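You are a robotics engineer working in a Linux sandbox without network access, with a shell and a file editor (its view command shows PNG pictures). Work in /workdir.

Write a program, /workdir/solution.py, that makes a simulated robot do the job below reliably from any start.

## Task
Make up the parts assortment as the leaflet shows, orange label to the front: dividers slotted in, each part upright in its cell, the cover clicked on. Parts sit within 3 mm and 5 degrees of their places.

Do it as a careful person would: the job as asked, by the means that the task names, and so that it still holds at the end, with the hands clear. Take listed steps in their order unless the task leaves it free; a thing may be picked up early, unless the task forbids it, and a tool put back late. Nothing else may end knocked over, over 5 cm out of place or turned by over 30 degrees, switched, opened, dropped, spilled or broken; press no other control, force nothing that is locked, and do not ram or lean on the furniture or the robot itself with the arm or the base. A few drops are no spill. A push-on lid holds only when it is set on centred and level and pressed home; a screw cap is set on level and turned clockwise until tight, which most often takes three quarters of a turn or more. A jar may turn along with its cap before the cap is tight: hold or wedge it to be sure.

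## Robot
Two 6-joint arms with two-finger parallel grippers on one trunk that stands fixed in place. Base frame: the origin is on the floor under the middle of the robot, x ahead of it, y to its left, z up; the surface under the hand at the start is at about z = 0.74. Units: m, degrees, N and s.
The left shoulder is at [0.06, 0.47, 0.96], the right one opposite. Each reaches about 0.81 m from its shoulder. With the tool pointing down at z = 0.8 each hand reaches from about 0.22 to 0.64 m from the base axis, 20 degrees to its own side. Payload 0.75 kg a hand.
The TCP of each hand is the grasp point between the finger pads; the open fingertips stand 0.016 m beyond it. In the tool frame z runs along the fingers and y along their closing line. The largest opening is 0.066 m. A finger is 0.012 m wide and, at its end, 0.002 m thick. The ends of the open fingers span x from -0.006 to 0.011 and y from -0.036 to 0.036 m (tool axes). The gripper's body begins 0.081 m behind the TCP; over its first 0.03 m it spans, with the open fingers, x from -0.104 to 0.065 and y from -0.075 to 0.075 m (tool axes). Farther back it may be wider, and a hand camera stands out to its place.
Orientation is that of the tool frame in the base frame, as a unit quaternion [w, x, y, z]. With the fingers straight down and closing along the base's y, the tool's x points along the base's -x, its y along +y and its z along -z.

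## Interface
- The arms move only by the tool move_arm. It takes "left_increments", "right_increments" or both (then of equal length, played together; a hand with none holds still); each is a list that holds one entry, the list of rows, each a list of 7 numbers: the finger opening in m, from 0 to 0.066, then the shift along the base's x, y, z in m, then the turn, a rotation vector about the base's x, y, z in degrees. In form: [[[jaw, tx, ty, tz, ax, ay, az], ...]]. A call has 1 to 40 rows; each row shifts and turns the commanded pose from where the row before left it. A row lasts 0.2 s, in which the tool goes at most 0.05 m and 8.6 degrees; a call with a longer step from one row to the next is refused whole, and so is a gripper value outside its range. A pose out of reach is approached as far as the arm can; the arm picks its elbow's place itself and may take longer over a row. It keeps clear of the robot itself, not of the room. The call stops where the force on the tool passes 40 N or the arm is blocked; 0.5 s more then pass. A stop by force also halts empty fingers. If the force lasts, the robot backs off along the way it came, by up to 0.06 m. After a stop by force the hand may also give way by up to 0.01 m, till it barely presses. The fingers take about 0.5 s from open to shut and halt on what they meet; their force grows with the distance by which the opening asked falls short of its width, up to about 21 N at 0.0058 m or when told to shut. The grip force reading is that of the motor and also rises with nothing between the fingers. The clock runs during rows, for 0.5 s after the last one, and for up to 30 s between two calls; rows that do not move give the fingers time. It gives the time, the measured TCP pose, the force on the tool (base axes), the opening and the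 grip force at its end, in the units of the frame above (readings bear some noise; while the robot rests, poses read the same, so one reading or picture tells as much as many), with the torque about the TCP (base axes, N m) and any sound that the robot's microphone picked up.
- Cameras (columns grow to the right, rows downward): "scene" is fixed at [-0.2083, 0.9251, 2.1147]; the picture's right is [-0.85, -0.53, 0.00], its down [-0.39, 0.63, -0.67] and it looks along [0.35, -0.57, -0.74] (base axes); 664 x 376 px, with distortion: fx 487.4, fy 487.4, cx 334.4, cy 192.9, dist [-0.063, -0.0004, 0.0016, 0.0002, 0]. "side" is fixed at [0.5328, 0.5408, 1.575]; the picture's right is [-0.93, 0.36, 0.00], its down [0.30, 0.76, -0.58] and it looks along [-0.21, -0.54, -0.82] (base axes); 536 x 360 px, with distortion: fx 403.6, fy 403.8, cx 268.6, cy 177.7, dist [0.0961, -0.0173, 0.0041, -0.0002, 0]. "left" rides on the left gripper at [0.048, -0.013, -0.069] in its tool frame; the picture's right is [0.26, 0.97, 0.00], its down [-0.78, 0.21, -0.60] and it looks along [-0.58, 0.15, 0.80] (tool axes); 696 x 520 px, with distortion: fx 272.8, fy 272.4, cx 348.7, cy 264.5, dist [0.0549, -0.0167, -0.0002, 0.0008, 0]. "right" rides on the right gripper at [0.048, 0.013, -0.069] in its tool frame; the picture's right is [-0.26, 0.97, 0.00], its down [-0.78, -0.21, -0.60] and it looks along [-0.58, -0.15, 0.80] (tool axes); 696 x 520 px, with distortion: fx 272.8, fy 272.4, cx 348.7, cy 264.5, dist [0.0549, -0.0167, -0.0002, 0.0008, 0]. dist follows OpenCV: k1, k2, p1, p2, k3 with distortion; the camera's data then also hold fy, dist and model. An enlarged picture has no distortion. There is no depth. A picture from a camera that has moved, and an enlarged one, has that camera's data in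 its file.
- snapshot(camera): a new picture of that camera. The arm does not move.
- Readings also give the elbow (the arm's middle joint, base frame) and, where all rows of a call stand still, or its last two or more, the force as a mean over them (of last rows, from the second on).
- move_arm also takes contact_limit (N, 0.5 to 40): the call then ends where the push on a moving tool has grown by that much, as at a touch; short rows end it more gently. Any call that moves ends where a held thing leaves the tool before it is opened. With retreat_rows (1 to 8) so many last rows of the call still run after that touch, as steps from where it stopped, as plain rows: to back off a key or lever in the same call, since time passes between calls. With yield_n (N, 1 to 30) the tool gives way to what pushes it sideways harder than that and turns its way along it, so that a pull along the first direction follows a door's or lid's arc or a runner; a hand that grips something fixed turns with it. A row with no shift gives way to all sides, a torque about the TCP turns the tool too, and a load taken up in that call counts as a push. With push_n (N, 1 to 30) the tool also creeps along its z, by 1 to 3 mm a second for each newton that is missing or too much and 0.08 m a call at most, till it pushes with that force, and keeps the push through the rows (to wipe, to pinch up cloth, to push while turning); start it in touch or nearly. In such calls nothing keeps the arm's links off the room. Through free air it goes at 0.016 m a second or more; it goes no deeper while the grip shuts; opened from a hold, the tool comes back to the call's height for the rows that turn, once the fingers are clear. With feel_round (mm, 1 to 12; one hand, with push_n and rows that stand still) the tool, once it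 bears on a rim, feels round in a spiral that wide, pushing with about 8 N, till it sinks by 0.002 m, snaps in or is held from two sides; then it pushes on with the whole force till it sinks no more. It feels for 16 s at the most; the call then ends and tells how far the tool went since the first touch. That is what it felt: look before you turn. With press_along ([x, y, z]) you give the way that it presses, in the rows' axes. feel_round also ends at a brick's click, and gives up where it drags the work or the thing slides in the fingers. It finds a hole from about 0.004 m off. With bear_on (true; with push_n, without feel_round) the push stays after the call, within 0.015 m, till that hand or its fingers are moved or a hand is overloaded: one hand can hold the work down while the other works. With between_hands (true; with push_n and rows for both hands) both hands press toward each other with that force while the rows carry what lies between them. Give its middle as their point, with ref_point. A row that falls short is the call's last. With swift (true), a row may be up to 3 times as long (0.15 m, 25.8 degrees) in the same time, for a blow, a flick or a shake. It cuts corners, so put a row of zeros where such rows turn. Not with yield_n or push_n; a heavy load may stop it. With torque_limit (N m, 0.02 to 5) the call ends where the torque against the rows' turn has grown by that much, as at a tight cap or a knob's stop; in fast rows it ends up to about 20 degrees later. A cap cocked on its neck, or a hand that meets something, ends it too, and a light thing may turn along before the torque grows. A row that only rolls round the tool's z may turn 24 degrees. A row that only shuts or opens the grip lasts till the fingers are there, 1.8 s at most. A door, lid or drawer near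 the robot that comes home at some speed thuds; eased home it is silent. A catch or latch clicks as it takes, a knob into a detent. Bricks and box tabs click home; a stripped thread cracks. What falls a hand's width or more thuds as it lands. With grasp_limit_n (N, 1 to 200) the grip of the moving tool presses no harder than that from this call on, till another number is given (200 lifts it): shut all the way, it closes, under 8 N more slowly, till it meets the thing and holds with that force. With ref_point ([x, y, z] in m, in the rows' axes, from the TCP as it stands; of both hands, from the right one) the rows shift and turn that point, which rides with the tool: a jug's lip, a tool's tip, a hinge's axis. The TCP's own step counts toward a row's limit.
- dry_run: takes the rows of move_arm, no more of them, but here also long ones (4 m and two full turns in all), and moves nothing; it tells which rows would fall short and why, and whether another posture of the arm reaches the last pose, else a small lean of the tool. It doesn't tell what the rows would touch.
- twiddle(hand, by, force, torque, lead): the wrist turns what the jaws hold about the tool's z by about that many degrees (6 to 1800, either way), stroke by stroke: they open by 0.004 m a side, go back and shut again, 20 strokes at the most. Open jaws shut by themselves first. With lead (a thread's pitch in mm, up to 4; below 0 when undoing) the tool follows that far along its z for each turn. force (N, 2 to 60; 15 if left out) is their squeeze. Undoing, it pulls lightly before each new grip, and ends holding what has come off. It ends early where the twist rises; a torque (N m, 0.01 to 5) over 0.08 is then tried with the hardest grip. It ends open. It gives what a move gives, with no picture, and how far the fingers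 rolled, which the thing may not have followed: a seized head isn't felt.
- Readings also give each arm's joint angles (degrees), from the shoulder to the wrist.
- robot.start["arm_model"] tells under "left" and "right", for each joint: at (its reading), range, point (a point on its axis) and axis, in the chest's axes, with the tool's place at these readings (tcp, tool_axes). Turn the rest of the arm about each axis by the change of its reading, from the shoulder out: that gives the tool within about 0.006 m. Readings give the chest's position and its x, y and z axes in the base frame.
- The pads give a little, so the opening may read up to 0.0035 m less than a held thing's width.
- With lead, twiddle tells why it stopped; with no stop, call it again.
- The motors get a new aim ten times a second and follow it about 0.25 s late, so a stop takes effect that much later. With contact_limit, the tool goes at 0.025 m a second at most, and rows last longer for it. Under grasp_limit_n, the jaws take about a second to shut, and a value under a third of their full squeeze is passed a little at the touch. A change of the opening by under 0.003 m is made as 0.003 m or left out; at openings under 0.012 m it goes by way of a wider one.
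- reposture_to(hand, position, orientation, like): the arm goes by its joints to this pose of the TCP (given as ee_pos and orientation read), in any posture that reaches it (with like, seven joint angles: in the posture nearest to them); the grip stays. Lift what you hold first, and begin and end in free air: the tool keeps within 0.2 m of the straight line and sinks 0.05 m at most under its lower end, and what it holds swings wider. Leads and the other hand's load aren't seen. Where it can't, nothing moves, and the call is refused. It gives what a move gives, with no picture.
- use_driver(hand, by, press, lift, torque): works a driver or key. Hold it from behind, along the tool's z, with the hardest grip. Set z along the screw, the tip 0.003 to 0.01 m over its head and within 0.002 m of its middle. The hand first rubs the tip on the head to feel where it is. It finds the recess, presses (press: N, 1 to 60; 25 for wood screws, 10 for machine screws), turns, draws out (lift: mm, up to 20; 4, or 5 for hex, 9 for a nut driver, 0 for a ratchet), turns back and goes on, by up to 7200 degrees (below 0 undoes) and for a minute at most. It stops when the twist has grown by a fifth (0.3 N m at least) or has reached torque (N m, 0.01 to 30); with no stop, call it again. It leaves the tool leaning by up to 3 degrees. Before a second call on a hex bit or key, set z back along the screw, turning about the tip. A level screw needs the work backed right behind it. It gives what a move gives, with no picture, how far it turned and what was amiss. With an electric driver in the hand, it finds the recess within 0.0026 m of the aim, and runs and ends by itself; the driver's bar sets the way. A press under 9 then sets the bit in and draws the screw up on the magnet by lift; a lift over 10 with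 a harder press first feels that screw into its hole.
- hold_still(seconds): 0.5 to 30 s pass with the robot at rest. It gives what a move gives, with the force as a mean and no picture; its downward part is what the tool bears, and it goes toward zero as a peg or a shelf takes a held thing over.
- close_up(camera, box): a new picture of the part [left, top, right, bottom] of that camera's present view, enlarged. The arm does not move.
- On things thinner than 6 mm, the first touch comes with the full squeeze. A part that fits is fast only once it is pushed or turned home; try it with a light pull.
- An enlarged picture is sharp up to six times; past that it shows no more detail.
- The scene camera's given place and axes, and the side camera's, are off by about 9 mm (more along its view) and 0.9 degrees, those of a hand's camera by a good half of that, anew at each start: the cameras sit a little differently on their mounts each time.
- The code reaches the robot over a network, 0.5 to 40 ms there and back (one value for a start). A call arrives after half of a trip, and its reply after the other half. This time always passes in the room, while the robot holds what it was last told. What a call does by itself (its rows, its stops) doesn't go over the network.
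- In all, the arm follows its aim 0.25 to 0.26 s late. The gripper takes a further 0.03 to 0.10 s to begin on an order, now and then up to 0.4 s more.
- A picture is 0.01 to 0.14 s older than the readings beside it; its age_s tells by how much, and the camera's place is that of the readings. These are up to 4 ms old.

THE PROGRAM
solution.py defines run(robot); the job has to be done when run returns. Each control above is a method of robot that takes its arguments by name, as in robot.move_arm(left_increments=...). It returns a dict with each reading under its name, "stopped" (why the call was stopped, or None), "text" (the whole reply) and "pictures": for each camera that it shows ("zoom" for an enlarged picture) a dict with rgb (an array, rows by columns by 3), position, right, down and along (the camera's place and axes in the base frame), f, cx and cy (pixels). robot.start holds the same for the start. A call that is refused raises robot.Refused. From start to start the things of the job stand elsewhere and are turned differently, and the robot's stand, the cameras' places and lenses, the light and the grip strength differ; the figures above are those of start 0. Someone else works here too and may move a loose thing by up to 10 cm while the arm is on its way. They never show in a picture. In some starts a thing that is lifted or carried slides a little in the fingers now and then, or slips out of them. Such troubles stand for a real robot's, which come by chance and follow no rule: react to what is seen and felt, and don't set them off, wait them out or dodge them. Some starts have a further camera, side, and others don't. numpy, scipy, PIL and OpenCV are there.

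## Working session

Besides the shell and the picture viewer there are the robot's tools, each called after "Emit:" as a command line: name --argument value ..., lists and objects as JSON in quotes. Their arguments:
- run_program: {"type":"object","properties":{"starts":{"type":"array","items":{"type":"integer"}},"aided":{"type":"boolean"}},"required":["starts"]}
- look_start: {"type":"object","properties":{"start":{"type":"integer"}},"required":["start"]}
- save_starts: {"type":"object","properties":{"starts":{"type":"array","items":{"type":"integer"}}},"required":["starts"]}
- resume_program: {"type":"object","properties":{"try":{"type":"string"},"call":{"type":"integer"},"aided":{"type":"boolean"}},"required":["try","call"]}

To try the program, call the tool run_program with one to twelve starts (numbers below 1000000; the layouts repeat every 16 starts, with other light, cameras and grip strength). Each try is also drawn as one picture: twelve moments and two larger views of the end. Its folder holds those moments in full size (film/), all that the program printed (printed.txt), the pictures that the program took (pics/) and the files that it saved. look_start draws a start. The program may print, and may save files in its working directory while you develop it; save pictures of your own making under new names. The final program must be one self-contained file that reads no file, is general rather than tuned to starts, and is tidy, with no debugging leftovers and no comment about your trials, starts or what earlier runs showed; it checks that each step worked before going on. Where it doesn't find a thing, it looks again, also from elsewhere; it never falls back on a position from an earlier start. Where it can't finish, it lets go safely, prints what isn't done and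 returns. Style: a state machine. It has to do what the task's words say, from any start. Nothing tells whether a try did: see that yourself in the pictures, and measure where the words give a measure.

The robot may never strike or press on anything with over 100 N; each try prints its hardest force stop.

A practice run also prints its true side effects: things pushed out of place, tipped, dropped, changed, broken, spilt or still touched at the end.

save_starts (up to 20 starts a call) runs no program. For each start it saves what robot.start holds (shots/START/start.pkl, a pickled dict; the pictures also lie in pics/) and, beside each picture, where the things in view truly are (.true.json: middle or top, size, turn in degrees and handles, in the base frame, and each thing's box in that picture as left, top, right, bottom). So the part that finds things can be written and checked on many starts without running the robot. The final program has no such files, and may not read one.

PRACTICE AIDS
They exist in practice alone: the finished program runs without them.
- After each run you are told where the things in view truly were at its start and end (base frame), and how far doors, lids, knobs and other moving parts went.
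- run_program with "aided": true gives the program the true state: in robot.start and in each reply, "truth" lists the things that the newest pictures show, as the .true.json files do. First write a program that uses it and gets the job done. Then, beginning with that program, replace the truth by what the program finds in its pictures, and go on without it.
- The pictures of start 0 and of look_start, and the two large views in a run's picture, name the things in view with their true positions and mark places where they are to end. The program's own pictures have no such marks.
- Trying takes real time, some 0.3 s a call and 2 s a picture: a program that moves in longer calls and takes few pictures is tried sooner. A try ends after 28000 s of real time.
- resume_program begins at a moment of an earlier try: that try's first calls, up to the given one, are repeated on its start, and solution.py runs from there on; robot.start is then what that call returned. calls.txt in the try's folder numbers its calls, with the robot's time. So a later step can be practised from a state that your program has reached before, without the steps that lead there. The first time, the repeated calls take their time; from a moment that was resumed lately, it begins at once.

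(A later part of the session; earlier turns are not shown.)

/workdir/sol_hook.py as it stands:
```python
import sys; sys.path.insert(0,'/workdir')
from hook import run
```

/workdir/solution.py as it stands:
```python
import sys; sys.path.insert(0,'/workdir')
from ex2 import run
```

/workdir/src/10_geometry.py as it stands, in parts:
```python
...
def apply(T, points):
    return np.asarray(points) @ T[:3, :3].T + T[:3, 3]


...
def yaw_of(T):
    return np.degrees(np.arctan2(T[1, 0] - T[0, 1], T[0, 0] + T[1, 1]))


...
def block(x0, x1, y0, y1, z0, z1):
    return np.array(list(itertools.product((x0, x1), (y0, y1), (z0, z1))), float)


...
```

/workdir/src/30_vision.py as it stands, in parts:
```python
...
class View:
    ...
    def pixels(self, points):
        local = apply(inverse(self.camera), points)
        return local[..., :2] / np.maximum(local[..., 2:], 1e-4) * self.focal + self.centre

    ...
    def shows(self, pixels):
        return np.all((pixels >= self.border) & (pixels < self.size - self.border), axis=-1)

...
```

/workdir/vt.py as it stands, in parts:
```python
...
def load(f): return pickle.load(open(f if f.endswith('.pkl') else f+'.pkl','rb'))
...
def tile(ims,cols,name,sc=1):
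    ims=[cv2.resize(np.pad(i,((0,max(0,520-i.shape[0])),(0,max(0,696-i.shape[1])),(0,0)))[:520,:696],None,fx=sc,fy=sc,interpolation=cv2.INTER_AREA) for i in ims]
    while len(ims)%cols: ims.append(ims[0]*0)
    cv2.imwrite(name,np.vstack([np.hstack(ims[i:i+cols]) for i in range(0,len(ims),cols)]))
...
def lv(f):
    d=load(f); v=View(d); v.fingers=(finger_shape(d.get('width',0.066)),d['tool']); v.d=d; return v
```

```bash
cd /workdir; cat src/40_arm.py src/50_hand.py src/60_bench.py
```

```text
# ------------------------------------------------------------------------------------------------ arm

UPPER_ARM, FOREARM, HAND = np.array([0.06, 0.0, 0.3]), 0.3, 0.2
JOINT_AXES = (2, 1, 1, 0, 1, 0)
JOINT_LOW, JOINT_HIGH = np.array([-124, -64, 24, -114, 15, -169]), np.array([124, 70, 169, 114, 122, 169])
TOOL_ON_WRIST = pose((HAND, 0, 0), turn(1, 90))
OPEN = 0.066


class Chain:
    """The kinematics of one arm: waist, shoulder, elbow, forearm roll, wrist pitch and wrist roll."""

    def __init__(self, shoulder):
        self.shoulder = np.array(shoulder, float)

    def frames(self, joints):
        links = (self.shoulder, (0, 0, 0), UPPER_ARM, (FOREARM, 0, 0), (0, 0, 0), (0, 0, 0))
        frames = [np.eye(4)]
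        for link, axis, angle in zip(links, JOINT_AXES, joints - (0, 0, 90, 0, 0, 0)):
            frames.append(frames[-1] @ pose(link, turn(axis, angle)))
        return frames[1:]

    def forward(self, joints):
        return self.frames(joints)[-1] @ TOOL_ON_WRIST

    def solve(self, tool):
        """The joints for a tool pose or an array of them, elbow up; a pose too far away gives a straight elbow."""
        hand = tool @ inverse(TOOL_ON_WRIST)
        x, y, z = np.moveaxis(hand[..., :3, 3] - self.shoulder, -1, 0)
        upper, kink = np.linalg.norm(UPPER_ARM), np.arctan2(UPPER_ARM[0], UPPER_ARM[2])
        bend = np.arccos(np.clip((x * x + y * y + z * z - upper ** 2 - FOREARM ** 2) / (2 * upper * FOREARM), -1, 1))
        lean = np.arctan2(np.hypot(x, y), z) - np.arctan2(FOREARM * np.sin(bend), upper + FOREARM * np.cos(bend))
        arm = np.degrees(np.stack([np.arctan2(y, x), lean - kink, bend + kink], axis=-1))
        forearm = Rotation.from_euler("ZY", (arm @ [[1, 0], [0, 1], [0, 1]] - (0, 90)).reshape(-1, 2), degrees=True)
        M = forearm.inv().as_matrix().reshape(hand[..., :3, :3].shape) @ hand[..., :3, :3]
        wrist = [np.arctan2(M[..., 1, 0], -M[..., 2, 0]), np.arccos(np.clip(M[..., 0, 0], -1, 1)),
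                 np.arctan2(M[..., 0, 1], M[..., 0, 2])]
        return np.concatenate([arm, np.degrees(np.stack(wrist, axis=-1))], axis=-1)


class Drive:
    """Moves one arm's joints to wanted readings, making up for their sag and friction."""

    def __init__(self, robot, side):
        self.robot, self.side, self.reply = robot, side, robot.start
        self.chain = Chain((0.06, 0.47 if side == "left" else -0.47, 0.96))
        self.sag = np.array([0.0, -1.1, -0.45, 0.0, -0.2, 0.0])
        self.play = np.array([0.27, 0.75, 0.4, 0.2, 0.2, 0.2])
        self.way, self.jaw = np.zeros(6), OPEN
        self.reply = robot.reposture_to(hand=side, position=self.read("ee_pos"), orientation=self.read("orientation"),
                                        like=self.read("joint angles"))
        self.command = self.tool_reading(robot.start)

    def read(self, name):
        return self.reply[f"{self.side}_{name}"]

    def tool_reading(self, reply):
        w, x, y, z = reply[self.side + "_orientation"]
        return pose(reply[self.side + "_ee_pos"], Rotation.from_quat([x, y, z, w]).as_matrix())

    @property
    def joints(self):
        return self.chain.solve(self.tool_reading(self.reply))

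    def send(self, commands, **options):
        """Plays commanded poses as rows. Returns why they were cut short, or None."""
        rows = []
        for command in commands:
            step = twist_between(self.command, command)
            step[3:] = np.degrees(step[3:])
            count = int(max(np.linalg.norm(step[:3]) / 0.048, np.linalg.norm(step[3:]) / 8.4)) + 1
            rows += [[float(self.jaw), *(step / count).tolist()]] * count
            self.command = command
        for first in range(0, len(rows), 40):
            self.reply = self.robot.move_arm(**{self.side + "_increments": [rows[first:first + 40]]}, **options)
            stopped = self.reply["stopped"] or ("out of reach" if "out of reach" in self.reply["text"] else None)
            if stopped:
                self.command = self.tool_reading(self.reply)
                return stopped
        return None

    def follow(self, path, free=True, **options):
        """Leads the joints through a path. In free air the lag that is left teaches sag and play."""
        start = self.joints
        last, aim, active, commands = start.copy(), self.chain.solve(self.command), np.zeros(6, bool), []
        for joints in path:
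            moving = np.abs(joints - last) > (0.04, 0.04, 0.06, 0.15, 0.15, 0.12)
            self.way[moving], last[moving] = np.sign(joints - last)[moving], joints[moving]
            active |= moving
            aim = np.where(active, joints + self.sag + self.way * self.play, aim)
            commands.append(self.chain.forward(aim))
        if free:
            commands += [commands[-1]] * 2 + [self.chain.forward(aim - 0.8 * active * self.way * self.play * (1, 1, 1, 0, 0, 0))]
        stopped = self.send(commands, **options)
        if free and not stopped:
            miss = np.clip(path[-1] - self.joints, -1.5, 1.5) * active
            self.sag += 0.45 * miss
            self.play[:3] += 0.06 * (miss * self.way)[:3]
        return stopped

    def relax(self):
        """Takes the push off the joints where they stand."""
        return self.send([self.chain.forward(self.joints + self.sag)] * 2)

    def set_jaw(self, opening, rows=2, **options):
        self.jaw = float(np.clip(opening, 0.0, OPEN))
        return self.send([self.command] * rows, **options)


# ----------------------------------------------------------------------------------------------- hand

ERRORS = 15  # six joint offsets, the shift of the arm's foot and the twist of the camera on its mount


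class Hand(Drive):
    """An arm with its gripper and camera, in true poses: the readings corrected by the calibrated errors."""

    def __init__(self, robot, side):
        super().__init__(robot, side)
        self.lens = robot.start["pictures"][side]
        self.drawn_mount = inverse(self.tool_reading(robot.start)) @ View(self.lens).camera
        self.errors = np.zeros(ERRORS)
        self.load, self.hold = None, None  # the thing in the fingers and its pose in the tool frame

    @property
    def mount(self):
        return moved(self.drawn_mount, self.errors[9:])

    def tool_at(self, joints):
        return shifted(self.chain.forward(joints + np.degrees(self.errors[:6])), self.errors[6:9])

    def joints_for(self, tool):
        return self.chain.solve(shifted(tool, -self.errors[6:9])) - np.degrees(self.errors[:6])

    @property
    def tool(self):
        return self.tool_at(self.joints)

    @property
    def width(self):
        return self.read("grip_width")

    @property
    def fingers(self):
        return Shape(finger_solids(self.width)), self.tool

    def margin(self, tools):
        """Degrees by which the joints stay within their comfortable ranges at these poses."""
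        joints = self.joints_for(tools)
        return np.minimum(joints - JOINT_LOW, JOINT_HIGH - joints).min(axis=-1)

    def effort(self, tools, least=2):
        """How awkward it is to reach these poses from above; infinite where it can't be done."""
        margin = np.minimum(self.margin(tools), self.margin(lifted(tools, 0.07)))
        twisted = np.sum((self.joints_for(tools)[..., 3::2] / (130, 170)) ** 2, axis=-1)
        return np.where(margin > least, (np.maximum(18 - margin, 0) / 9) ** 2 + twisted, np.inf)

    def error_twists(self, joints, origin):
        """How each of the errors displaces a thing that the camera sees at origin."""
        frames, tool = self.chain.frames(joints + np.degrees(self.errors[:6])), self.tool_at(joints)
        axes = np.array([F[:3, k] for F, k in zip(frames, JOINT_AXES)] + list(tool[:3, :3].T))
        pivots = np.array([F[:3, 3] + self.errors[6:9] for F in frames] + [(tool @ self.mount)[:3, 3]] * 3)
        turns = np.c_[np.cross(axes, origin - pivots), axes].T
        return np.c_[turns[:, :6], np.eye(6, 3), np.eye(6, 3) @ tool[:3, :3], turns[:, 6:]]

    def line(self, *goals, step=0.02, **options):
        """Moves along straight lines through the goals."""
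        path, start = [], self.tool
        for goal in goals:
            twist = twist_between(start, goal)
            count = int(max(np.linalg.norm(twist[:3]) / step, np.linalg.norm(twist[3:]) / (5 * step))) + 1
            path += [self.joints_for(moved(start, twist * k / count)) for k in range(1, count + 1)]
            start = goal
        stopped = self.follow(path, **options)
        if self.load:
            self.load.T = self.tool @ self.hold
        return stopped

    def travel(self, goal, height):
        """Rises to the height, swings over by the joints and sinks to the goal."""
        start = self.tool
        above = [lifted(T, max(0.0, height - T[2, 3])) for T in (start, goal)]
        first, last = (self.chain.solve(T) for T in above)
        count = int(np.max(np.abs(last - first) / (3.5, 3.5, 5, 7, 7, 7))) + 1
        swing = [self.chain.forward(first + (last - first) * k / count) for k in range(1, count)]
        swing = [lifted(T, max(0.0, height - T[2, 3])) for T in swing]
        return self.line(above[0], *swing, above[1], goal, step=0.036)

    def wiggle(self, goal, degrees, rows):
        """Moves slowly to the goal while the wrist circles, which works a thing into a close fit."""
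        start, wrist = self.tool, pose((0, 0, HAND))
        circle = [pose(rotation=rotation_matrix(turn(2, 72 * k) @ (degrees, 0, 0))) for k in range(1, rows)] + [pose()]
        return self.line(*(blend(start, goal, (k + 1) / rows) @ inverse(wrist) @ T @ wrist for k, T in enumerate(circle)), free=False)

    def settle(self, goal, good, tries=6):
        """Goes to the goal again and again until the miss, a twist, is good."""
        for _ in range(tries):
            if good(twist_between(self.tool, goal)):
                return True
            if self.line(goal):
                return False
        return good(twist_between(self.tool, goal))

    def facing(self, target, away, yaw, pitch, above=15):
        """The tool pose that shows the target from so far away, so many degrees above the picture's middle."""
        camera = pose(rotation=tool_axes(yaw, pitch)) @ self.mount
        ray = camera[:3, :3] @ turn(0, above) @ UP
        return pose(np.asarray(target) - away * ray - camera[:3, 3], tool_axes(yaw, pitch))

    def picture(self, points=None):
        """A new view, enlarged round the points if they are given."""
        if points is None:
            picture = self.robot.snapshot(camera=self.side)["pictures"][self.side]
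        else:
            picture = self.robot.close_up(camera=self.side, box=self.box_round(points))["pictures"]["zoom"]
        view = View(picture)
        view.joints = self.chain.solve(view.camera @ inverse(self.drawn_mount))
        return self.placed(view)

    def placed(self, view):
        """Gives a view its camera's true pose and the fingers that hide part of it."""
        tool = self.tool_at(view.joints)
        view.camera, view.fingers = tool @ self.mount, (Shape(finger_solids(self.width)), tool)
        return view

    def box_round(self, points):
        local = apply(inverse(self.tool @ self.mount), points)
        flat = local[:, :2] / np.maximum(local[:, 2:], 0.01)
        square = np.minimum(np.sum(flat ** 2, axis=1, keepdims=True), 2.0)
        flat *= 1 + self.lens["dist"][0] * square + self.lens["dist"][1] * square ** 2
        size = np.array(self.lens["rgb"].shape[1::-1])
        pixels = np.clip(flat * self.lens["f"] + (self.lens["cx"], self.lens["cy"]), 0, size)
        span = size * np.clip(np.max(np.ptp(pixels, axis=0) / size) * 1.1, 1 / 6, 1)
        corner = np.clip((pixels.min(axis=0) + pixels.max(axis=0) - span) / 2, 0, size - span)
        return [int(value) for value in (*corner, *(corner + span))]


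class Calibration:
    """Joint offsets and camera mounts of both hands, from sightings of the resting case and of the fingers.

    The unknowns are the errors of each hand, then x, y and yaw of each place that the case has had.
    """
    PRIOR = np.r_[np.radians([0.8, 0.8, 0.8, 2.8, 2.8, 2.8]), 0.008, 0.008, 0.003, [0.004] * 3, np.radians([0.45] * 3)]
    LOOSE = spread(shift=0.0004, tilt=0.1)

    def __init__(self, hands):
        self.hands, self.places, self.sightings = hands, [], []
        self.covariance = np.diag(np.tile(self.PRIOR, len(hands)) ** 2)

    def jacobian(self, hand, view, place, origin):
        J, first = np.zeros((6, len(self.covariance))), ERRORS * self.hands.index(hand)
        J[:, first:first + ERRORS] = hand.error_twists(view.joints, origin)
        if place is None:
            J[:, first:first + 9] = 0
        else:
            J[(0, 1, 5), ERRORS * len(self.hands) + 3 * place + np.arange(3)] = -1
        return J

    def expected(self, hand, view, place):
        return hand.tool_at(view.joints) if place is None else self.places[place]

    def new_place(self, T):
        """Notes roughly where the case stands from now on."""
        self.places.append(standing(T[0, 3], T[1, 3], yaw_of(T)))
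        self.covariance = block_diag(self.covariance, np.diag([0.01, 0.01, 0.06]) ** 2)

    def measure(self, hand, views, place):
        """Fits the case at one of its places, or the fingers for None."""
        views = [hand.placed(view) for view in views]
        guess = self.expected(hand, views[0], place)
        J = self.jacobian(hand, views[0], place, guess[:3, 3])
        shape, others = (views[0].fingers[0], []) if place is None else (CASE, [views[0].fingers])
        fit = Fit(views, shape, guess, 1.5 * J @ self.covariance @ J.T + self.LOOSE, others)
        return dict(hand=hand, views=views, place=place, score=fit.score, seen=inverse(views[0].camera) @ fit.T,
                    weight=np.linalg.solve(np.eye(6) + fit.weight @ self.LOOSE, fit.weight))

    def add(self, hand, views, place, least):
        sighting = self.measure(hand, views, place)
        if sighting["score"] >= least:
            self.sightings.append(sighting)
            self.solve()
        return sighting["score"] >= least

    def revise(self):
        """Measures all sightings again with what is known by now."""
        again = [self.measure(old["hand"], old["views"], old["place"]) for old in self.sightings]
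        self.sightings = [max(pair, key=lambda sighting: sighting["score"]) for pair in zip(again, self.sightings)]
        self.solve()

    def solve(self):
        count = ERRORS * len(self.hands)
        prior = 1 / np.r_[np.tile(self.PRIOR, len(self.hands)), np.ones(3 * len(self.places))] ** 2
        for tolerance in (1e6, 1e4, 100, 20, 12, 12):
            errors = np.r_[np.concatenate([hand.errors for hand in self.hands]), np.zeros(3 * len(self.places))]
            normal, pull = np.diag(prior), -prior * errors
            for s in self.sightings:
                hand, view = s["hand"], s["views"][0]
                seen = hand.tool_at(view.joints) @ hand.mount @ s["seen"]
                miss = twist_between(seen, self.expected(hand, view, s["place"]))
                J = self.jacobian(hand, view, s["place"], seen[:3, 3])
                weight = s["weight"] / (1 + miss @ s["weight"] @ miss / tolerance)
                normal, pull = normal + J.T @ weight @ J, pull + J.T @ weight @ miss
            self.covariance = np.linalg.inv(normal)
            step = self.covariance @ pull
            for hand, change in zip(self.hands, step[:count].reshape(-1, ERRORS)):
                hand.errors += change
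            self.places = [moved(T, np.r_[x, y, 0, 0, 0, a]) for T, (x, y, a) in zip(self.places, step[count:].reshape(-1, 3))]


# ---------------------------------------------------------------------------------------------- bench

Plan = collections.namedtuple("Plan", "cost hand thing grip goal")
FRONT = -90  # the case's yaw with its label towards the robot


class Bench:
    """What is known of the table and the things on it, and the planning of grips and ways."""

    def __init__(self, hands):
        self.hands, self.steps, self.case = hands, leaflet(), empty_case()
        self.stand, self.cover = Thing("stand", "stand", STAND, 360), self.steps[-1]
        self.things = [self.case, self.stand] + self.steps
        self.edge = None
        for thing, groove in zip(self.steps, GROOVES):
            thing.T, thing.base = self.stand.T @ groove, self.stand

    @property
    def free_hands(self):
        return [hand for hand in self.hands if not hand.load]

    def known(self, *but):
        return [thing for thing in self.things if thing.found and thing not in but]

    def resting_on(self, base):
        return [thing for thing in self.things if thing.base is base]

    def relocate(self, thing, T):
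        """Notes a new pose of a thing, and of all that rests on it."""
        for load in self.resting_on(thing):
            load.T, load.found = T @ inverse(thing.T) @ load.T, True
        thing.T, thing.found = T, True

    def seat(self, thing, like):
        """The thing's place in the case, turned as much like this pose as it may be."""
        return min(self.case.T @ thing.seat @ thing.turns, key=lambda T: abs(wrap(yaw_of(T) - yaw_of(like))))

    def assembly(self, base, kinds=("divider",), but=None):
        """One shape for a thing and those of these kinds that rest on it, and the list of them all."""
        loads = [thing for thing in self.resting_on(base) if thing.kind in kinds and thing is not but]
        solids = [solid for load in loads for solid in placed_solids(load.solids, inverse(base.T) @ load.T)]
        return Shape(base.solids + solids) if loads else base.shape, [base] + loads

    def others(self, *but):
        """All that can hide something in a picture."""
        return [(thing.shape, thing.T) for thing in self.known(*but)] + [hand.fingers for hand in self.hands] + [(DECK, pose())]

    def cloud(self, *but):
        return np.concatenate([apply(thing.T, thing.body.cloud) for thing in self.known(*but)])

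    def top(self, thing):
        return apply(thing.T, thing.body.points)[:, 2].max()

    def height_between(self, A, B, reach, *but):
        """The top of the highest thing within reach of the way from A to B."""
        way = np.linspace(A[:2, 3], B[:2, 3], 20)
        floor = DECK.high[2] + 0.015 if way[:, 0].min() < DECK.high[0] + reach - 0.05 else TABLE_Z
        return max([floor] + [self.top(thing) for thing in self.known(*but)
                                if np.linalg.norm(way - thing.middle[:2], axis=1).min() < reach + thing.body.radius])

    @staticmethod
    def gap(tool, opening, cloud):
        """How far the gripper stays from the cloud, the robot's own deck and, but for its fingertips, the table."""
        gripper = gripper_shape(round(min(opening, OPEN), 3))
        near = cloud[np.abs(cloud - tool[:3, 3]).max(axis=1) < 0.16]
        x, _, z = apply(tool, gripper.points).T
        above = z - TABLE_Z + np.where(gripper.points[:, 2] > 0, 0.004, -0.005)
        return min(above.min(), np.maximum(x - DECK.high[0], z - DECK.high[2]).min() - 0.012, gripper.clearance(apply(inverse(tool), near)).min(initial=1.0))

    def crowding(self, tool, opening, cloud):
        gap = self.gap(tool, opening, cloud)
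        return (max(0.009 - gap, 0) / 0.005) ** 2 if gap > 0.001 else np.inf

    def plan(self, thing, goal, start=None):
        """The best hand and grip for taking a thing from its place to the goal, or None."""
        start, cloud, best = thing.T if start is None else start, self.cloud(thing), None
        cloud = cloud[np.min([np.linalg.norm(cloud - T[:3, 3], axis=1) for T in (start, goal)], axis=0) < 0.2]
        goals, known = goal @ thing.turns, {}

        def crowding(tool, opening):
            key = tuple(tool[:3].round(4).ravel() + 0.0)
            if key not in known:
                known[key] = self.crowding(tool, opening, cloud)
            return known[key]

        for hand in self.free_hands:
            takes, puts = start @ thing.grips, goals[:, None] @ thing.grips
            costs = hand.effort(takes) + hand.effort(puts) + thing.costs
            for turned, grip in zip(*np.unravel_index(np.argsort(costs, axis=None), costs.shape)):
                cost = costs[turned, grip]
                if cost >= (best.cost if best else 20):
                    break
                cost += crowding(takes[grip], thing.widths[grip] + 0.01) + crowding(puts[turned, grip], thing.widths[grip] + 0.006)
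                if cost < (best.cost if best else 20):
                    best = Plan(cost, hand, thing, grip, goals[turned])
        return best

    def plan_held(self, hand, goal):
        """The best way to turn the thing in a hand for setting it down at the goal, or None."""
        thing, goals, cloud = hand.load, goal @ hand.load.turns, self.cloud(hand.load)
        tools = goals @ inverse(hand.hold)
        costs = [effort + self.crowding(tool, hand.width + 0.007, cloud) if np.isfinite(effort) else np.inf
                 for tool, effort in zip(tools, hand.effort(tools, least=0))]
        return Plan(min(costs), hand, thing, None, goals[np.argmin(costs)]) if np.isfinite(min(costs)) else None

    def plan_down(self, hand):
        """The best way to set the thing in a hand down on a free spot, or None."""
        for spot in self.free_spots(hand.load, []):
            plans = [self.plan_held(hand, standing(*spot, yaw)) for yaw in range(0, hand.load.period or 1, 30)]
            if any(plans):
                return min(filter(None, plans), key=lambda plan: plan.cost)
        return None

    def free_spots(self, thing, avoid):
        """Free places on the table, away from the poses of the case in `avoid`, handiest first."""
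        cloud = cKDTree(np.concatenate([self.cloud(thing)[:, :2]] + [apply(T, CASE.cloud[::8])[:, :2] for T in avoid]))
        spots = np.array(list(itertools.product(np.arange(self.edge + 0.06, 0.58, 0.02), np.arange(-0.46, 0.47, 0.02))))
        room = cloud.query(spots)[0] - thing.body.radius
        reach = np.linalg.norm(spots - self.hands[0].chain.shoulder[:2], axis=1)
        costs = np.abs(reach - 0.4) / 0.1 + np.maximum(0.05 - room, 0) / 0.015 + np.linalg.norm(spots - thing.middle[:2], axis=1) / 0.4
        return [spots[k] for k in np.argsort(costs) if room[k] > 0.02]

    def plan_aside(self, thing, avoid, then=None):
        """The best plan for setting a thing down on a free spot, from where it can go on to the pose `then`."""
        plans = []
        for spot in self.free_spots(thing, avoid):
            if not any(np.isfinite(hand.effort(standing(*spot) @ thing.grips)).any()
                       and np.isfinite(hand.effort(thing.T @ thing.grips)).any() for hand in self.hands):
                continue
            for yaw in range(0, thing.period or 1, 45):
                first = self.plan(thing, standing(*spot, yaw))
                second = first and (self.plan(thing, then, start=first.goal) if then is not None else first._replace(cost=0))
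                plans += [first._replace(cost=first.cost + second.cost)] if second else []
            if plans and (min(plan.cost for plan in plans) < 2.5 or len(plans) > 12):
                break
        return min(plans, key=lambda plan: plan.cost, default=None)

    def strain(self, case, things):
        """How hard it is to put each of the things into the case at this pose, with the hand that is next to it."""
        costs = []
        for thing in things:
            hand = self.hands[0] if thing.kind == "part" else min(self.hands, key=lambda hand: abs(hand.chain.shoulder[1] - thing.T[1, 3]))
            costs.append(min(8.0, np.min(hand.effort(case @ thing.seat @ thing.grips) + thing.costs)))
        return np.array(costs)

    def route(self, things):
        """The poses by which the case best slides to a place for working on the things, and the parts in its way."""
        start, load = self.case.T, self.resting_on(self.case)
        parts = [thing for thing in self.known(*load) if thing.kind == "part"]
        fixed = self.cloud(self.case, *parts, *load)[::3]
        points = np.concatenate([[thing.middle for thing in parts] + [np.zeros(3)], fixed[np.abs(fixed[:, 1]) < 0.35]])
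        spin = wrap(FRONT - yaw_of(start))
        share = np.linspace(0, 1, 31)
        early, late = np.minimum(2 * share, 1), np.maximum(2 * share - 1, 0)
        routes = []
        for x, y in itertools.product(max(self.edge + 0.095, 0.335) + np.arange(0, 0.09, 0.02), np.arange(-0.06, 0.09, 0.015)):
            strains = self.strain(standing(x, y, FRONT), things)
            for angle in (spin, spin - 360 * np.sign(spin))[:1 + (abs(spin) > 140)]:
                for slid, turned in ((share, share), (early, late), (late, early))[:1 + 2 * (abs(spin) > 15)]:
                    path = [standing(*(start[:2, 3] + a * ((x, y) - start[:2, 3])), yaw_of(start) + b * angle) for a, b in zip(slid, turned)]
                    gaps = np.array([np.linalg.norm(np.maximum(np.abs(apply(inverse(T), points)[:, :2]) - CASE.high[:2], 0), axis=1)
                                     for T in path])
                    blocked = gaps[1:].min(axis=0) < np.minimum(np.r_[[0.036] * len(parts), [0.012] * (len(points) - len(parts))], gaps[0] - 0.001)
                    blocked[:len(parts)] |= gaps[-1, :len(parts)] < 0.03
                    cost = 3 * strains[0] + strains.sum() + 2 * blocked[:len(parts)].sum() + abs(angle) / 90 + (slid is not share)
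                    if not blocked[len(parts):].any():
                        routes.append((cost, path, list(itertools.compress(parts, blocked))))
        return min(routes, key=lambda route: route[0], default=(0, None, None))[1:]

    def stroke(self, path):
        """The hand and grip that drag the case farthest along the path, and how far that is."""
        case, best = self.case, None
        load = self.resting_on(case)
        inside = np.concatenate([apply(thing.T, thing.body.cloud) for thing in load] + [np.zeros((1, 3))])
        outside = self.cloud(case, *load)
        for hand in self.free_hands:
            tools = np.array(path)[:, None] @ case.grips
            efforts = hand.effort(tools)
            counts = np.cumprod(np.isfinite(efforts), axis=0).sum(axis=0)
            for grip in np.argsort(-counts):
                count = counts[grip]
                if count < 4 or best and -count / 4 > best[0].cost:
                    break
                cost = efforts[:count, grip].max() + 1.5 * case.costs[grip] + self.crowding(tools[0, grip], 0.012, inside) - count / 4
                cost += max(self.crowding(tool, 0.016, outside) for tool in tools[:count:3, grip]) if np.isfinite(cost) else 0
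                if cost < (best[0].cost if best else np.inf):
                    best = Plan(cost, hand, case, grip, path[count - 1]), path[:count]
        return best or (None, None)
```

```bash
cd /workdir; cp sol_hook.py solution.py; ls runs/016_start2 | head -60; cat t22.py; cat t24.py; ls runs/*/dbg/*cover*.pkl | wc -l; ls runs/*/dbg/*cover*.pkl | head -50; cat mont.py
```

```text
calls.txt
capacitor_pink.pkl
capacitor_silver.pkl
choke_copper.pkl
cover_clear.pkl
film
film.png
knob_fluted.pkl
lamp_green.pkl
left0.pkl
left1.pkl
left2.pkl
log.txt
pics
printed.txt
rheostat_cream.pkl
right0.pkl
right1.pkl
right2.pkl
sink_gold.pkl
solution.py
spool_red.pkl
stand_divider.pkl
transformer_yellow.pkl
import sys,pickle,glob,importlib,numpy as np,cv2
import hook
M=importlib.import_module(sys.argv[1]); hook.M=M
np.set_printoptions(precision=1,suppress=True,linewidth=170)
def refit(f):
    d=pickle.load(open(f,'rb')); v=M.View(d); v.fingers=(M.Shape(M.finger_solids(d['width'])),d['tool'])
    class H: fingers=v.fingers
    b=M.Bench([H]); 
    for t,(n,T,fo,base) in zip(b.things,d['world']): t.T,t.found=T,fo; t.base={'case':b.case,'stand':b.stand,None:None}[base]
    th=min([t for t in b.things if t.name==d['name']],key=lambda t:M.distance(t.T,d['guess']))
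    fit=M.Eyes(b).fit(v,th,d['guess'],d['doubt'])
    print(f[5:],d['who'],'e%.2f c%.2f n%d'%(fit.score,fit.colour,fit.points),M.twist_between(d['guess'],fit.T)*hook.K)
    return hook.overlay(v,fit.shape,fit.T,fit.others)
ims=[refit(f) for f in sys.argv[2:]]
import vt; vt.tile(ims,3,'my/m.png',0.7)
from vt import *
import json
ch=Chain((0.06,-0.47,0.96)); st=pickle.load(open('shots/3/start.pkl','rb')); w,x,y,z=st['right_orientation']
mount=inverse(pose(st['right_ee_pos'],Rotation.from_quat([x,y,z,w]).as_matrix()))@View(st['pictures']['right']).camera
last=None
for f in sorted(glob.glob('runs/024_start3/pics/*right.json')):
    d=json.load(open(f))
    if 'position' not in d: print(d.keys()); break
    j=ch.solve(pose(d['position'],Rotation.from_matrix(np.array([d['right'],d['down'],d['along']]).T).as_matrix())@inverse(mount))
    if last is None or abs(j-last).max()>8: print(f[-16:],j.round(0))
    last=j
0
import sys,cv2,numpy as np,os
# mont.py out cols scale files...
out,cols,sc=sys.argv[1],int(sys.argv[2]),float(sys.argv[3]); ims=[]
for f in sys.argv[4:]:
    im=cv2.imread(f); W,H=int(696*sc),int(520*sc); k=min(W/im.shape[1],H/im.shape[0])
    im=cv2.resize(im,None,fx=k,fy=k,interpolation=cv2.INTER_AREA if k<1 else cv2.INTER_CUBIC)[:H,:W]
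    c=np.zeros((H,W,3),np.uint8); c[:im.shape[0],:im.shape[1]]=im
    cv2.putText(c,os.path.basename(f)[:-4],(4,14),0,0.45,(0,255,255),1); ims.append(c)
while len(ims)%cols: ims.append(ims[0]*0)
cv2.imwrite(out,np.vstack([np.hstack(ims[i:i+cols]) for i in range(0,len(ims),cols)]))ls: cannot access 'runs/*/dbg/*cover*.pkl': No such file or directory
ls: cannot access 'runs/*/dbg/*cover*.pkl': No such file or directory
```

```bash
cd /workdir; cat vt.py; ls runs/023_start3 runs/024_start3; ls runs/023_start3/dbg | head -30; find runs -name '*cover*' | head -60; python3 - <<'E'
import pickle,cv2,numpy as np
ims=[]
for s in (2,4,5,6,7,9,12,13):
    d=pickle.load(open(f'runs/016_start{s}/cover_clear.pkl','rb'))
    print(s,{k:(type(v).__name__) for k,v in d.items()}) if s==2 else None
    cv2.imwrite(f'my/cv{s}.png',d['rgb'][:,:,::-1])
E
python3 mont.py my/m.png 3 0.75 my/cv{2,4,5,6,7,9,12,13}.png
```

```text
from main import *
import pickle,time,glob,sys
np.set_printoptions(precision=3,suppress=True,linewidth=170)
def finger_shape(w): return Shape(finger_solids(w))
def load(f): return pickle.load(open(f if f.endswith('.pkl') else f+'.pkl','rb'))
def spread_of(view,T,cam_deg=3,cam_mm=6,xy_mm=0,yaw=0,tilt=0):
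    B=np.zeros((6,12)); lever=T[:3,3]-view.eye
    for k in range(3):
        e=np.eye(3)[k]; B[:,k]=np.r_[np.cross(e,lever),e]*np.radians(cam_deg); B[k,3+k]=cam_mm/1000
    B[0,6]=B[1,7]=xy_mm/1000; B[5,8]=np.radians(yaw); B[3,9]=B[4,10]=np.radians(tilt)
    return B@B.T
def draw(view,shape,T,others=(),img=None,col=None):
    o=Outline(view,shape,T,list(others),1500); im=view.rgb[:,:,::-1].copy() if img is None else img
    if len(o.points)==0: return im
    pl,st=o.candidates(4); ok=(st*np.exp(-.5*(pl/1.5)**2)).max(1)
    for p,k in zip(o.pixels,ok): cv2.circle(im,(int(round(p[0]*16)),int(round(p[1]*16))),12,col or ((0,255,0) if k>0.5 else (0,0,255)),-1,cv2.LINE_AA,4)
    return im
def tile(ims,cols,name,sc=1):
    ims=[cv2.resize(np.pad(i,((0,max(0,520-i.shape[0])),(0,max(0,696-i.shape[1])),(0,0)))[:520,:696],None,fx=sc,fy=sc,interpolation=cv2.INTER_AREA) for i in ims]
    while len(ims)%cols: ims.append(ims[0]*0)
    cv2.imwrite(name,np.vstack([np.hstack(ims[i:i+cols]) for i in range(0,len(ims),cols)]))
def calibrate(builder,P,free,groups,iters=8,reach0=8,prior=3.0,verbose=True,count=600):
    """groups: list of dict(views,T,spread,others). Jointly refines poses and the parameters in free. view.arg is passed to builder."""
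    P=dict(P); P0=dict(P)
    for it in range(iters):
        cache={}
        def get(arg):
            if arg not in cache:
                B=(lambda Q:builder(Q)) if arg is None else (lambda Q:builder(Q,arg)); S=Shape(B(P)); dV=[]
                for k in free:
                    Q=dict(P); Q[k]+=0.01; dV.append((np.concatenate([c for c,_ in B(Q)])/1000-S.points)/0.01)
                cache[arg]=S,np.array(dV)
            return cache[arg]
        n=len(free); H=np.zeros((n+6*len(groups),)*2); b=np.zeros(len(H)); sc=[]
        H[:n,:n]+=np.eye(n)/prior**2; b[:n]+=np.array([P0[k]-P[k] for k in free])/prior**2
        reach=max(4,int(reach0*(1-it/iters*1.3)))
        for gi,g in enumerate(groups):
            sl=np.r_[np.arange(n),n+6*gi+np.arange(6)]; tot=[np.zeros(1)]
            W=np.linalg.inv(g['spread']+1e-12*np.eye(6)); H[np.ix_(sl[n:],sl[n:])]+=W; g.setdefault('T0',g['T']); b[sl[n:]]+=W@twist_between(g['T'],g['T0'])
            for v in g['views']:
                S,dV=get(getattr(v,'arg',None))
                o=Outline(v,S,g['T'],g.get('others',[])+getattr(v,'others',[]),count)
                if len(o.points)<5: continue
                e,sh=S.sampled; e,sh=e[o.index],sh[o.index]
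                Jp=o.jacobian(); dP=(dV[:,e[:,0]]*(1-sh)[:,None]+dV[:,e[:,1]]*sh[:,None])@g['T'][:3,:3].T
                J=np.c_[np.einsum('kij,ij->ik',dP,Jp[:,:3]),Jp]
                r=int(reach*max(1,v.focal[0]/600)); pl,st=o.candidates(r); w=st*np.exp(-.5*(pl/(0.35*r))**2); k=w.argmax(1); i=np.arange(len(k)); w=w[i,k]; d=pl[i,k]
                H[np.ix_(sl,sl)]+=0.2*(J.T*w)@J; b[sl]+=0.2*J.T@(w*d); tot.append(w)
            sc.append(np.concatenate(tot).mean())
        x=np.linalg.solve(H,b)
        for k,dx in zip(free,x): P[k]+=dx
        for gi,g in enumerate(groups): g['T']=moved(g['T'],x[n+6*gi:n+6*gi+6])
    sd=np.sqrt(np.diag(np.linalg.inv(H)))
    if verbose: print(' '.join(f'{k}={P[k]:.2f}({s:.2f})' for k,s in zip(free,sd))); print('scores',np.round(np.percentile(sc,[0,25,50,75,100]),2))
    return P
def views_of(prefix):
    fs=sorted(glob.glob(prefix+'_z*.pkl')); vs=[View(load(f)) for f in fs]
    for v in vs: v.camera=vs[0].camera
    return vs
def lv(f):
    d=load(f); v=View(d); v.fingers=(finger_shape(d.get('width',0.066)),d['tool']); v.d=d; return v
runs/023_start3:
calls.txt
dbg
film
film.png
log.txt
pics
printed.txt
solution.py

runs/024_start3:
calls.txt
dbg
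film
film.png
log.txt
pics
printed.txt
solution.py
037_stand.jpg
038_cream.jpg
039_silver.jpg
042_green.jpg
043_red.jpg
044_yellow.jpg
045_black.jpg
046_gold.jpg
052_cover.jpg
053_gold.jpg
061_copper.jpg
062_pink.jpg
070_cover.jpg
076_cover.jpg
083_cover.jpg
113_cover.jpg
116_cover.jpg
122_cover.jpg
127_cover.jpg
132_cover.jpg
147_cover.jpg
153_cover.jpg
190_cover.jpg
199_cover.jpg
209_cover.jpg
210_cover.jpg
runs/015_start11/cover_clear_3z1.pkl
runs/015_start11/cover_clear_2.pkl
runs/015_start11/cover_clear_5z1.pkl
runs/015_start11/cover_clear_1z1.pkl
runs/015_start11/cover_clear_2z0.pkl
runs/015_start11/cover_clear_2z1.pkl
runs/015_start11/cover_clear_0z0.pkl
runs/015_start11/cover_clear_3.pkl
runs/015_start11/cover_clear_1z0.pkl
runs/015_start11/cover_clear_1.pkl
runs/015_start11/cover_clear_3z0.pkl
runs/015_start11/cover_clear_5z0.pkl
runs/015_start11/cover_clear_0z1.pkl
runs/015_start11/cover_clear_5.pkl
runs/015_start11/cover_clear_0.pkl
runs/020_start9/dbg/073_cover.jpg
runs/018_start3/dbg/071_cover.jpg
runs/018_start3/dbg/041_cover.jpg
runs/018_start2/dbg/086_cover.jpg
runs/018_start2/dbg/074_cover.jpg
runs/016_start2/cover_clear.pkl
runs/016_start6/cover_clear.pkl
runs/016_start4/cover_clear.pkl
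runs/016_start13/cover_clear.pkl
runs/019_start9/dbg/064_cover.jpg
runs/019_start9/dbg/073_cover.jpg
runs/019_start2/dbg/068_cover.jpg
runs/019_start2/dbg/075_cover.jpg
runs/019_start2/dbg/080_cover.jpg
runs/021_start9/dbg/072_cover.jpg
runs/021_start9/dbg/063_cover.jpg
runs/016_start12/cover_clear.pkl
runs/003_start0/cover.png
runs/017_start2/dbg/038_cover.jpg
runs/017_start2/dbg/074_cover.jpg
runs/017_start2/dbg/067_cover.jpg
runs/017_start2/dbg/079_cover.jpg
runs/023_start8/dbg/077_cover.jpg
runs/016_start5/cover_clear.pkl
runs/023_start2/dbg/078_cover.jpg
runs/016_start7/cover_clear.pkl
runs/021_start2/dbg/085_cover.jpg
runs/021_start2/dbg/075_cover.jpg
runs/021_start2/dbg/080_cover.jpg
runs/021_start2/dbg/038_cover.jpg
runs/021_start2/dbg/073_cover.jpg
runs/021_start2/dbg/074_cover.jpg
runs/020_start2/dbg/038_cover.jpg
runs/020_start2/dbg/074_cover.jpg
runs/020_start2/dbg/079_cover.jpg
runs/023_start3/dbg/199_cover.jpg
runs/023_start3/dbg/132_cover.jpg
runs/023_start3/dbg/083_cover.jpg
runs/023_start3/dbg/122_cover.jpg
runs/023_start3/dbg/052_cover.jpg
runs/023_start3/dbg/153_cover.jpg
runs/023_start3/dbg/210_cover.jpg
runs/023_start3/dbg/113_cover.jpg
runs/023_start3/dbg/209_cover.jpg
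runs/023_start3/dbg/076_cover.jpg
2 {'rgb': 'ndarray', 'f': 'float64', 'fy': 'float64', 'cx': 'float64', 'cy': 'float64', 'position': 'ndarray', 'right': 'ndarray', 'down': 'ndarray', 'along': 'ndarray', 'tool': 'ndarray', 'T': 'ndarray', 'all': 'list'}
```

View /workdir/my/m.png

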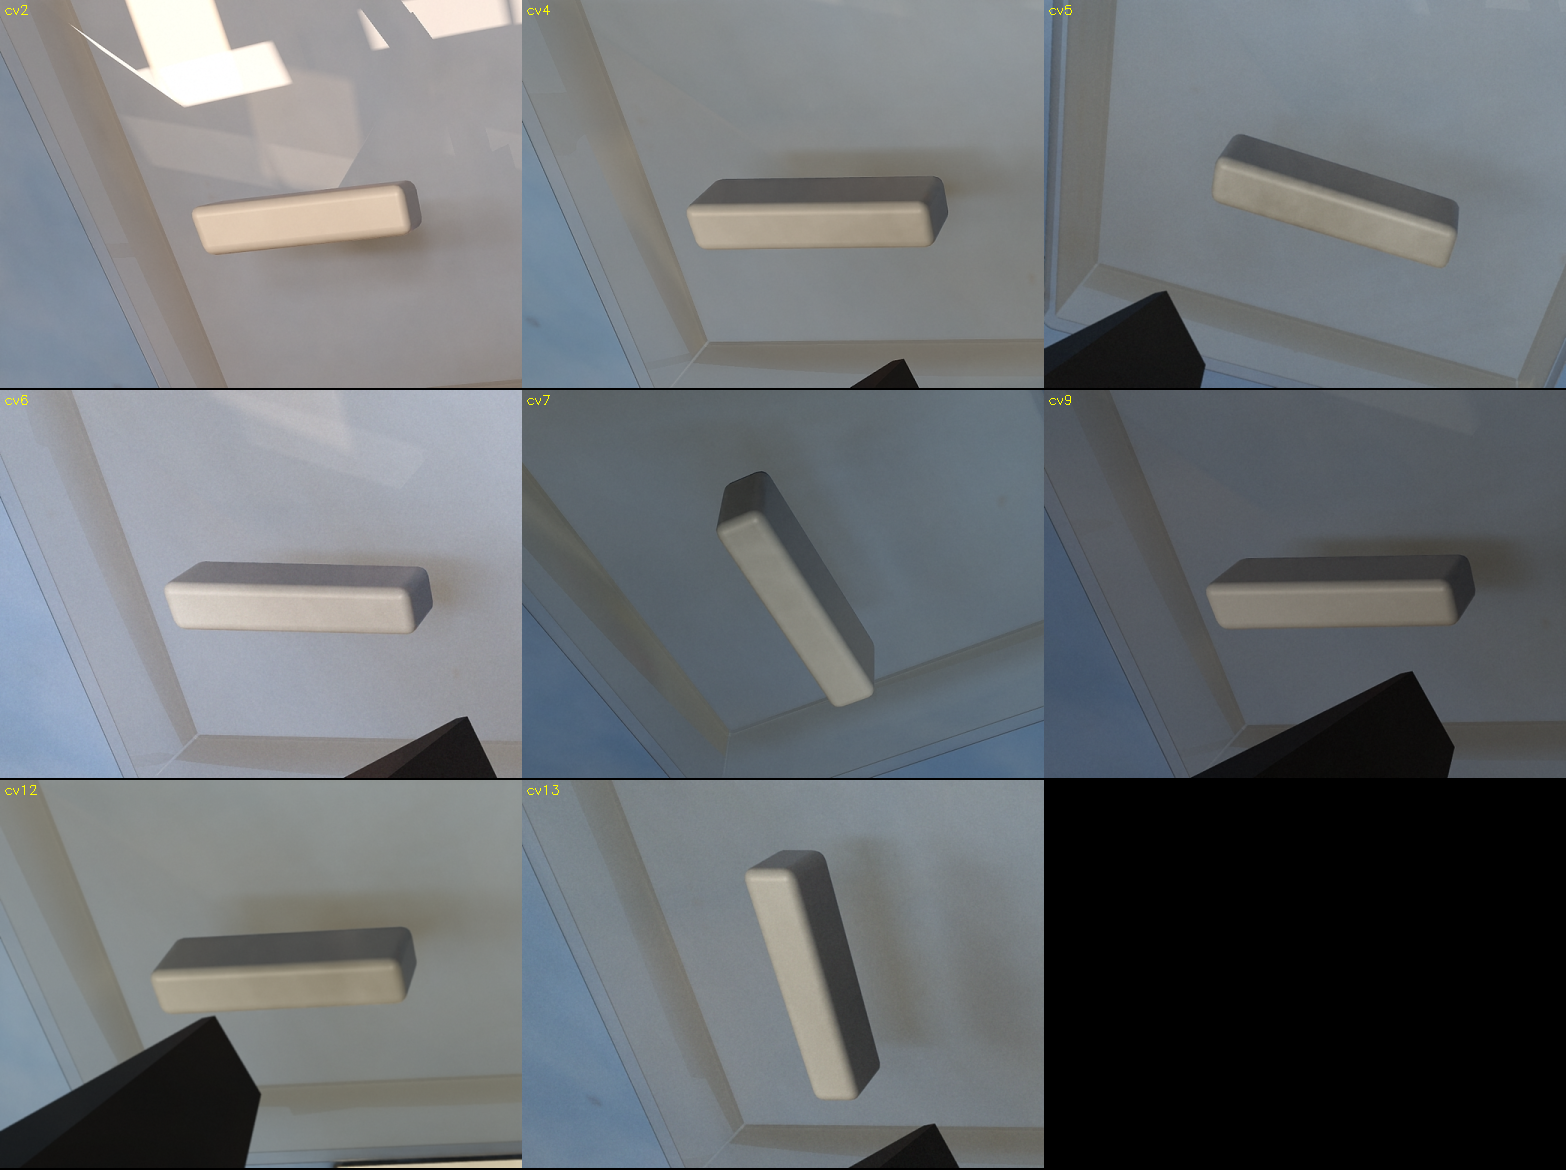

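```bash
cd /workdir; cat > t25.py <<'E'
from vt import *
ims=[]
for s in (2,4,5,6,7,9,12,13):
    for k in range(3):
        v=lv(f'runs/016_start{s}/right{k}'); T=[T for n,T in v.d['all'] if 'cover' in n][0]
        p=v.pixels(apply(T,block(-.0875,.0875,-.0815,.0815,0,.049)))
        if v.shows(p).sum()>=6:
            ims.append(v.rgb[:,:,::-1]); print(s,k,T[:3,3],yaw_of(T)); break
tile(ims,3,'my/m.png',0.8)
E
python3 t25.py
```

```text
2 0 [ 0.483 -0.308  0.74 ] -85.28399591332213
4 0 [ 0.549 -0.328  0.74 ] -89.86037414720994
5 0 [ 0.559 -0.266  0.74 ] -107.49154191270517
6 0 [ 0.544 -0.352  0.74 ] -91.34490955077578
7 0 [ 0.64  -0.246  0.74 ] -155.75908252044832
9 0 [ 0.564 -0.339  0.74 ] -89.30050933259787
12 0 [ 0.586 -0.305  0.74 ] -87.10033601740811
13 0 [ 0.547 -0.349  0.74 ] -0.45668352920930383
```

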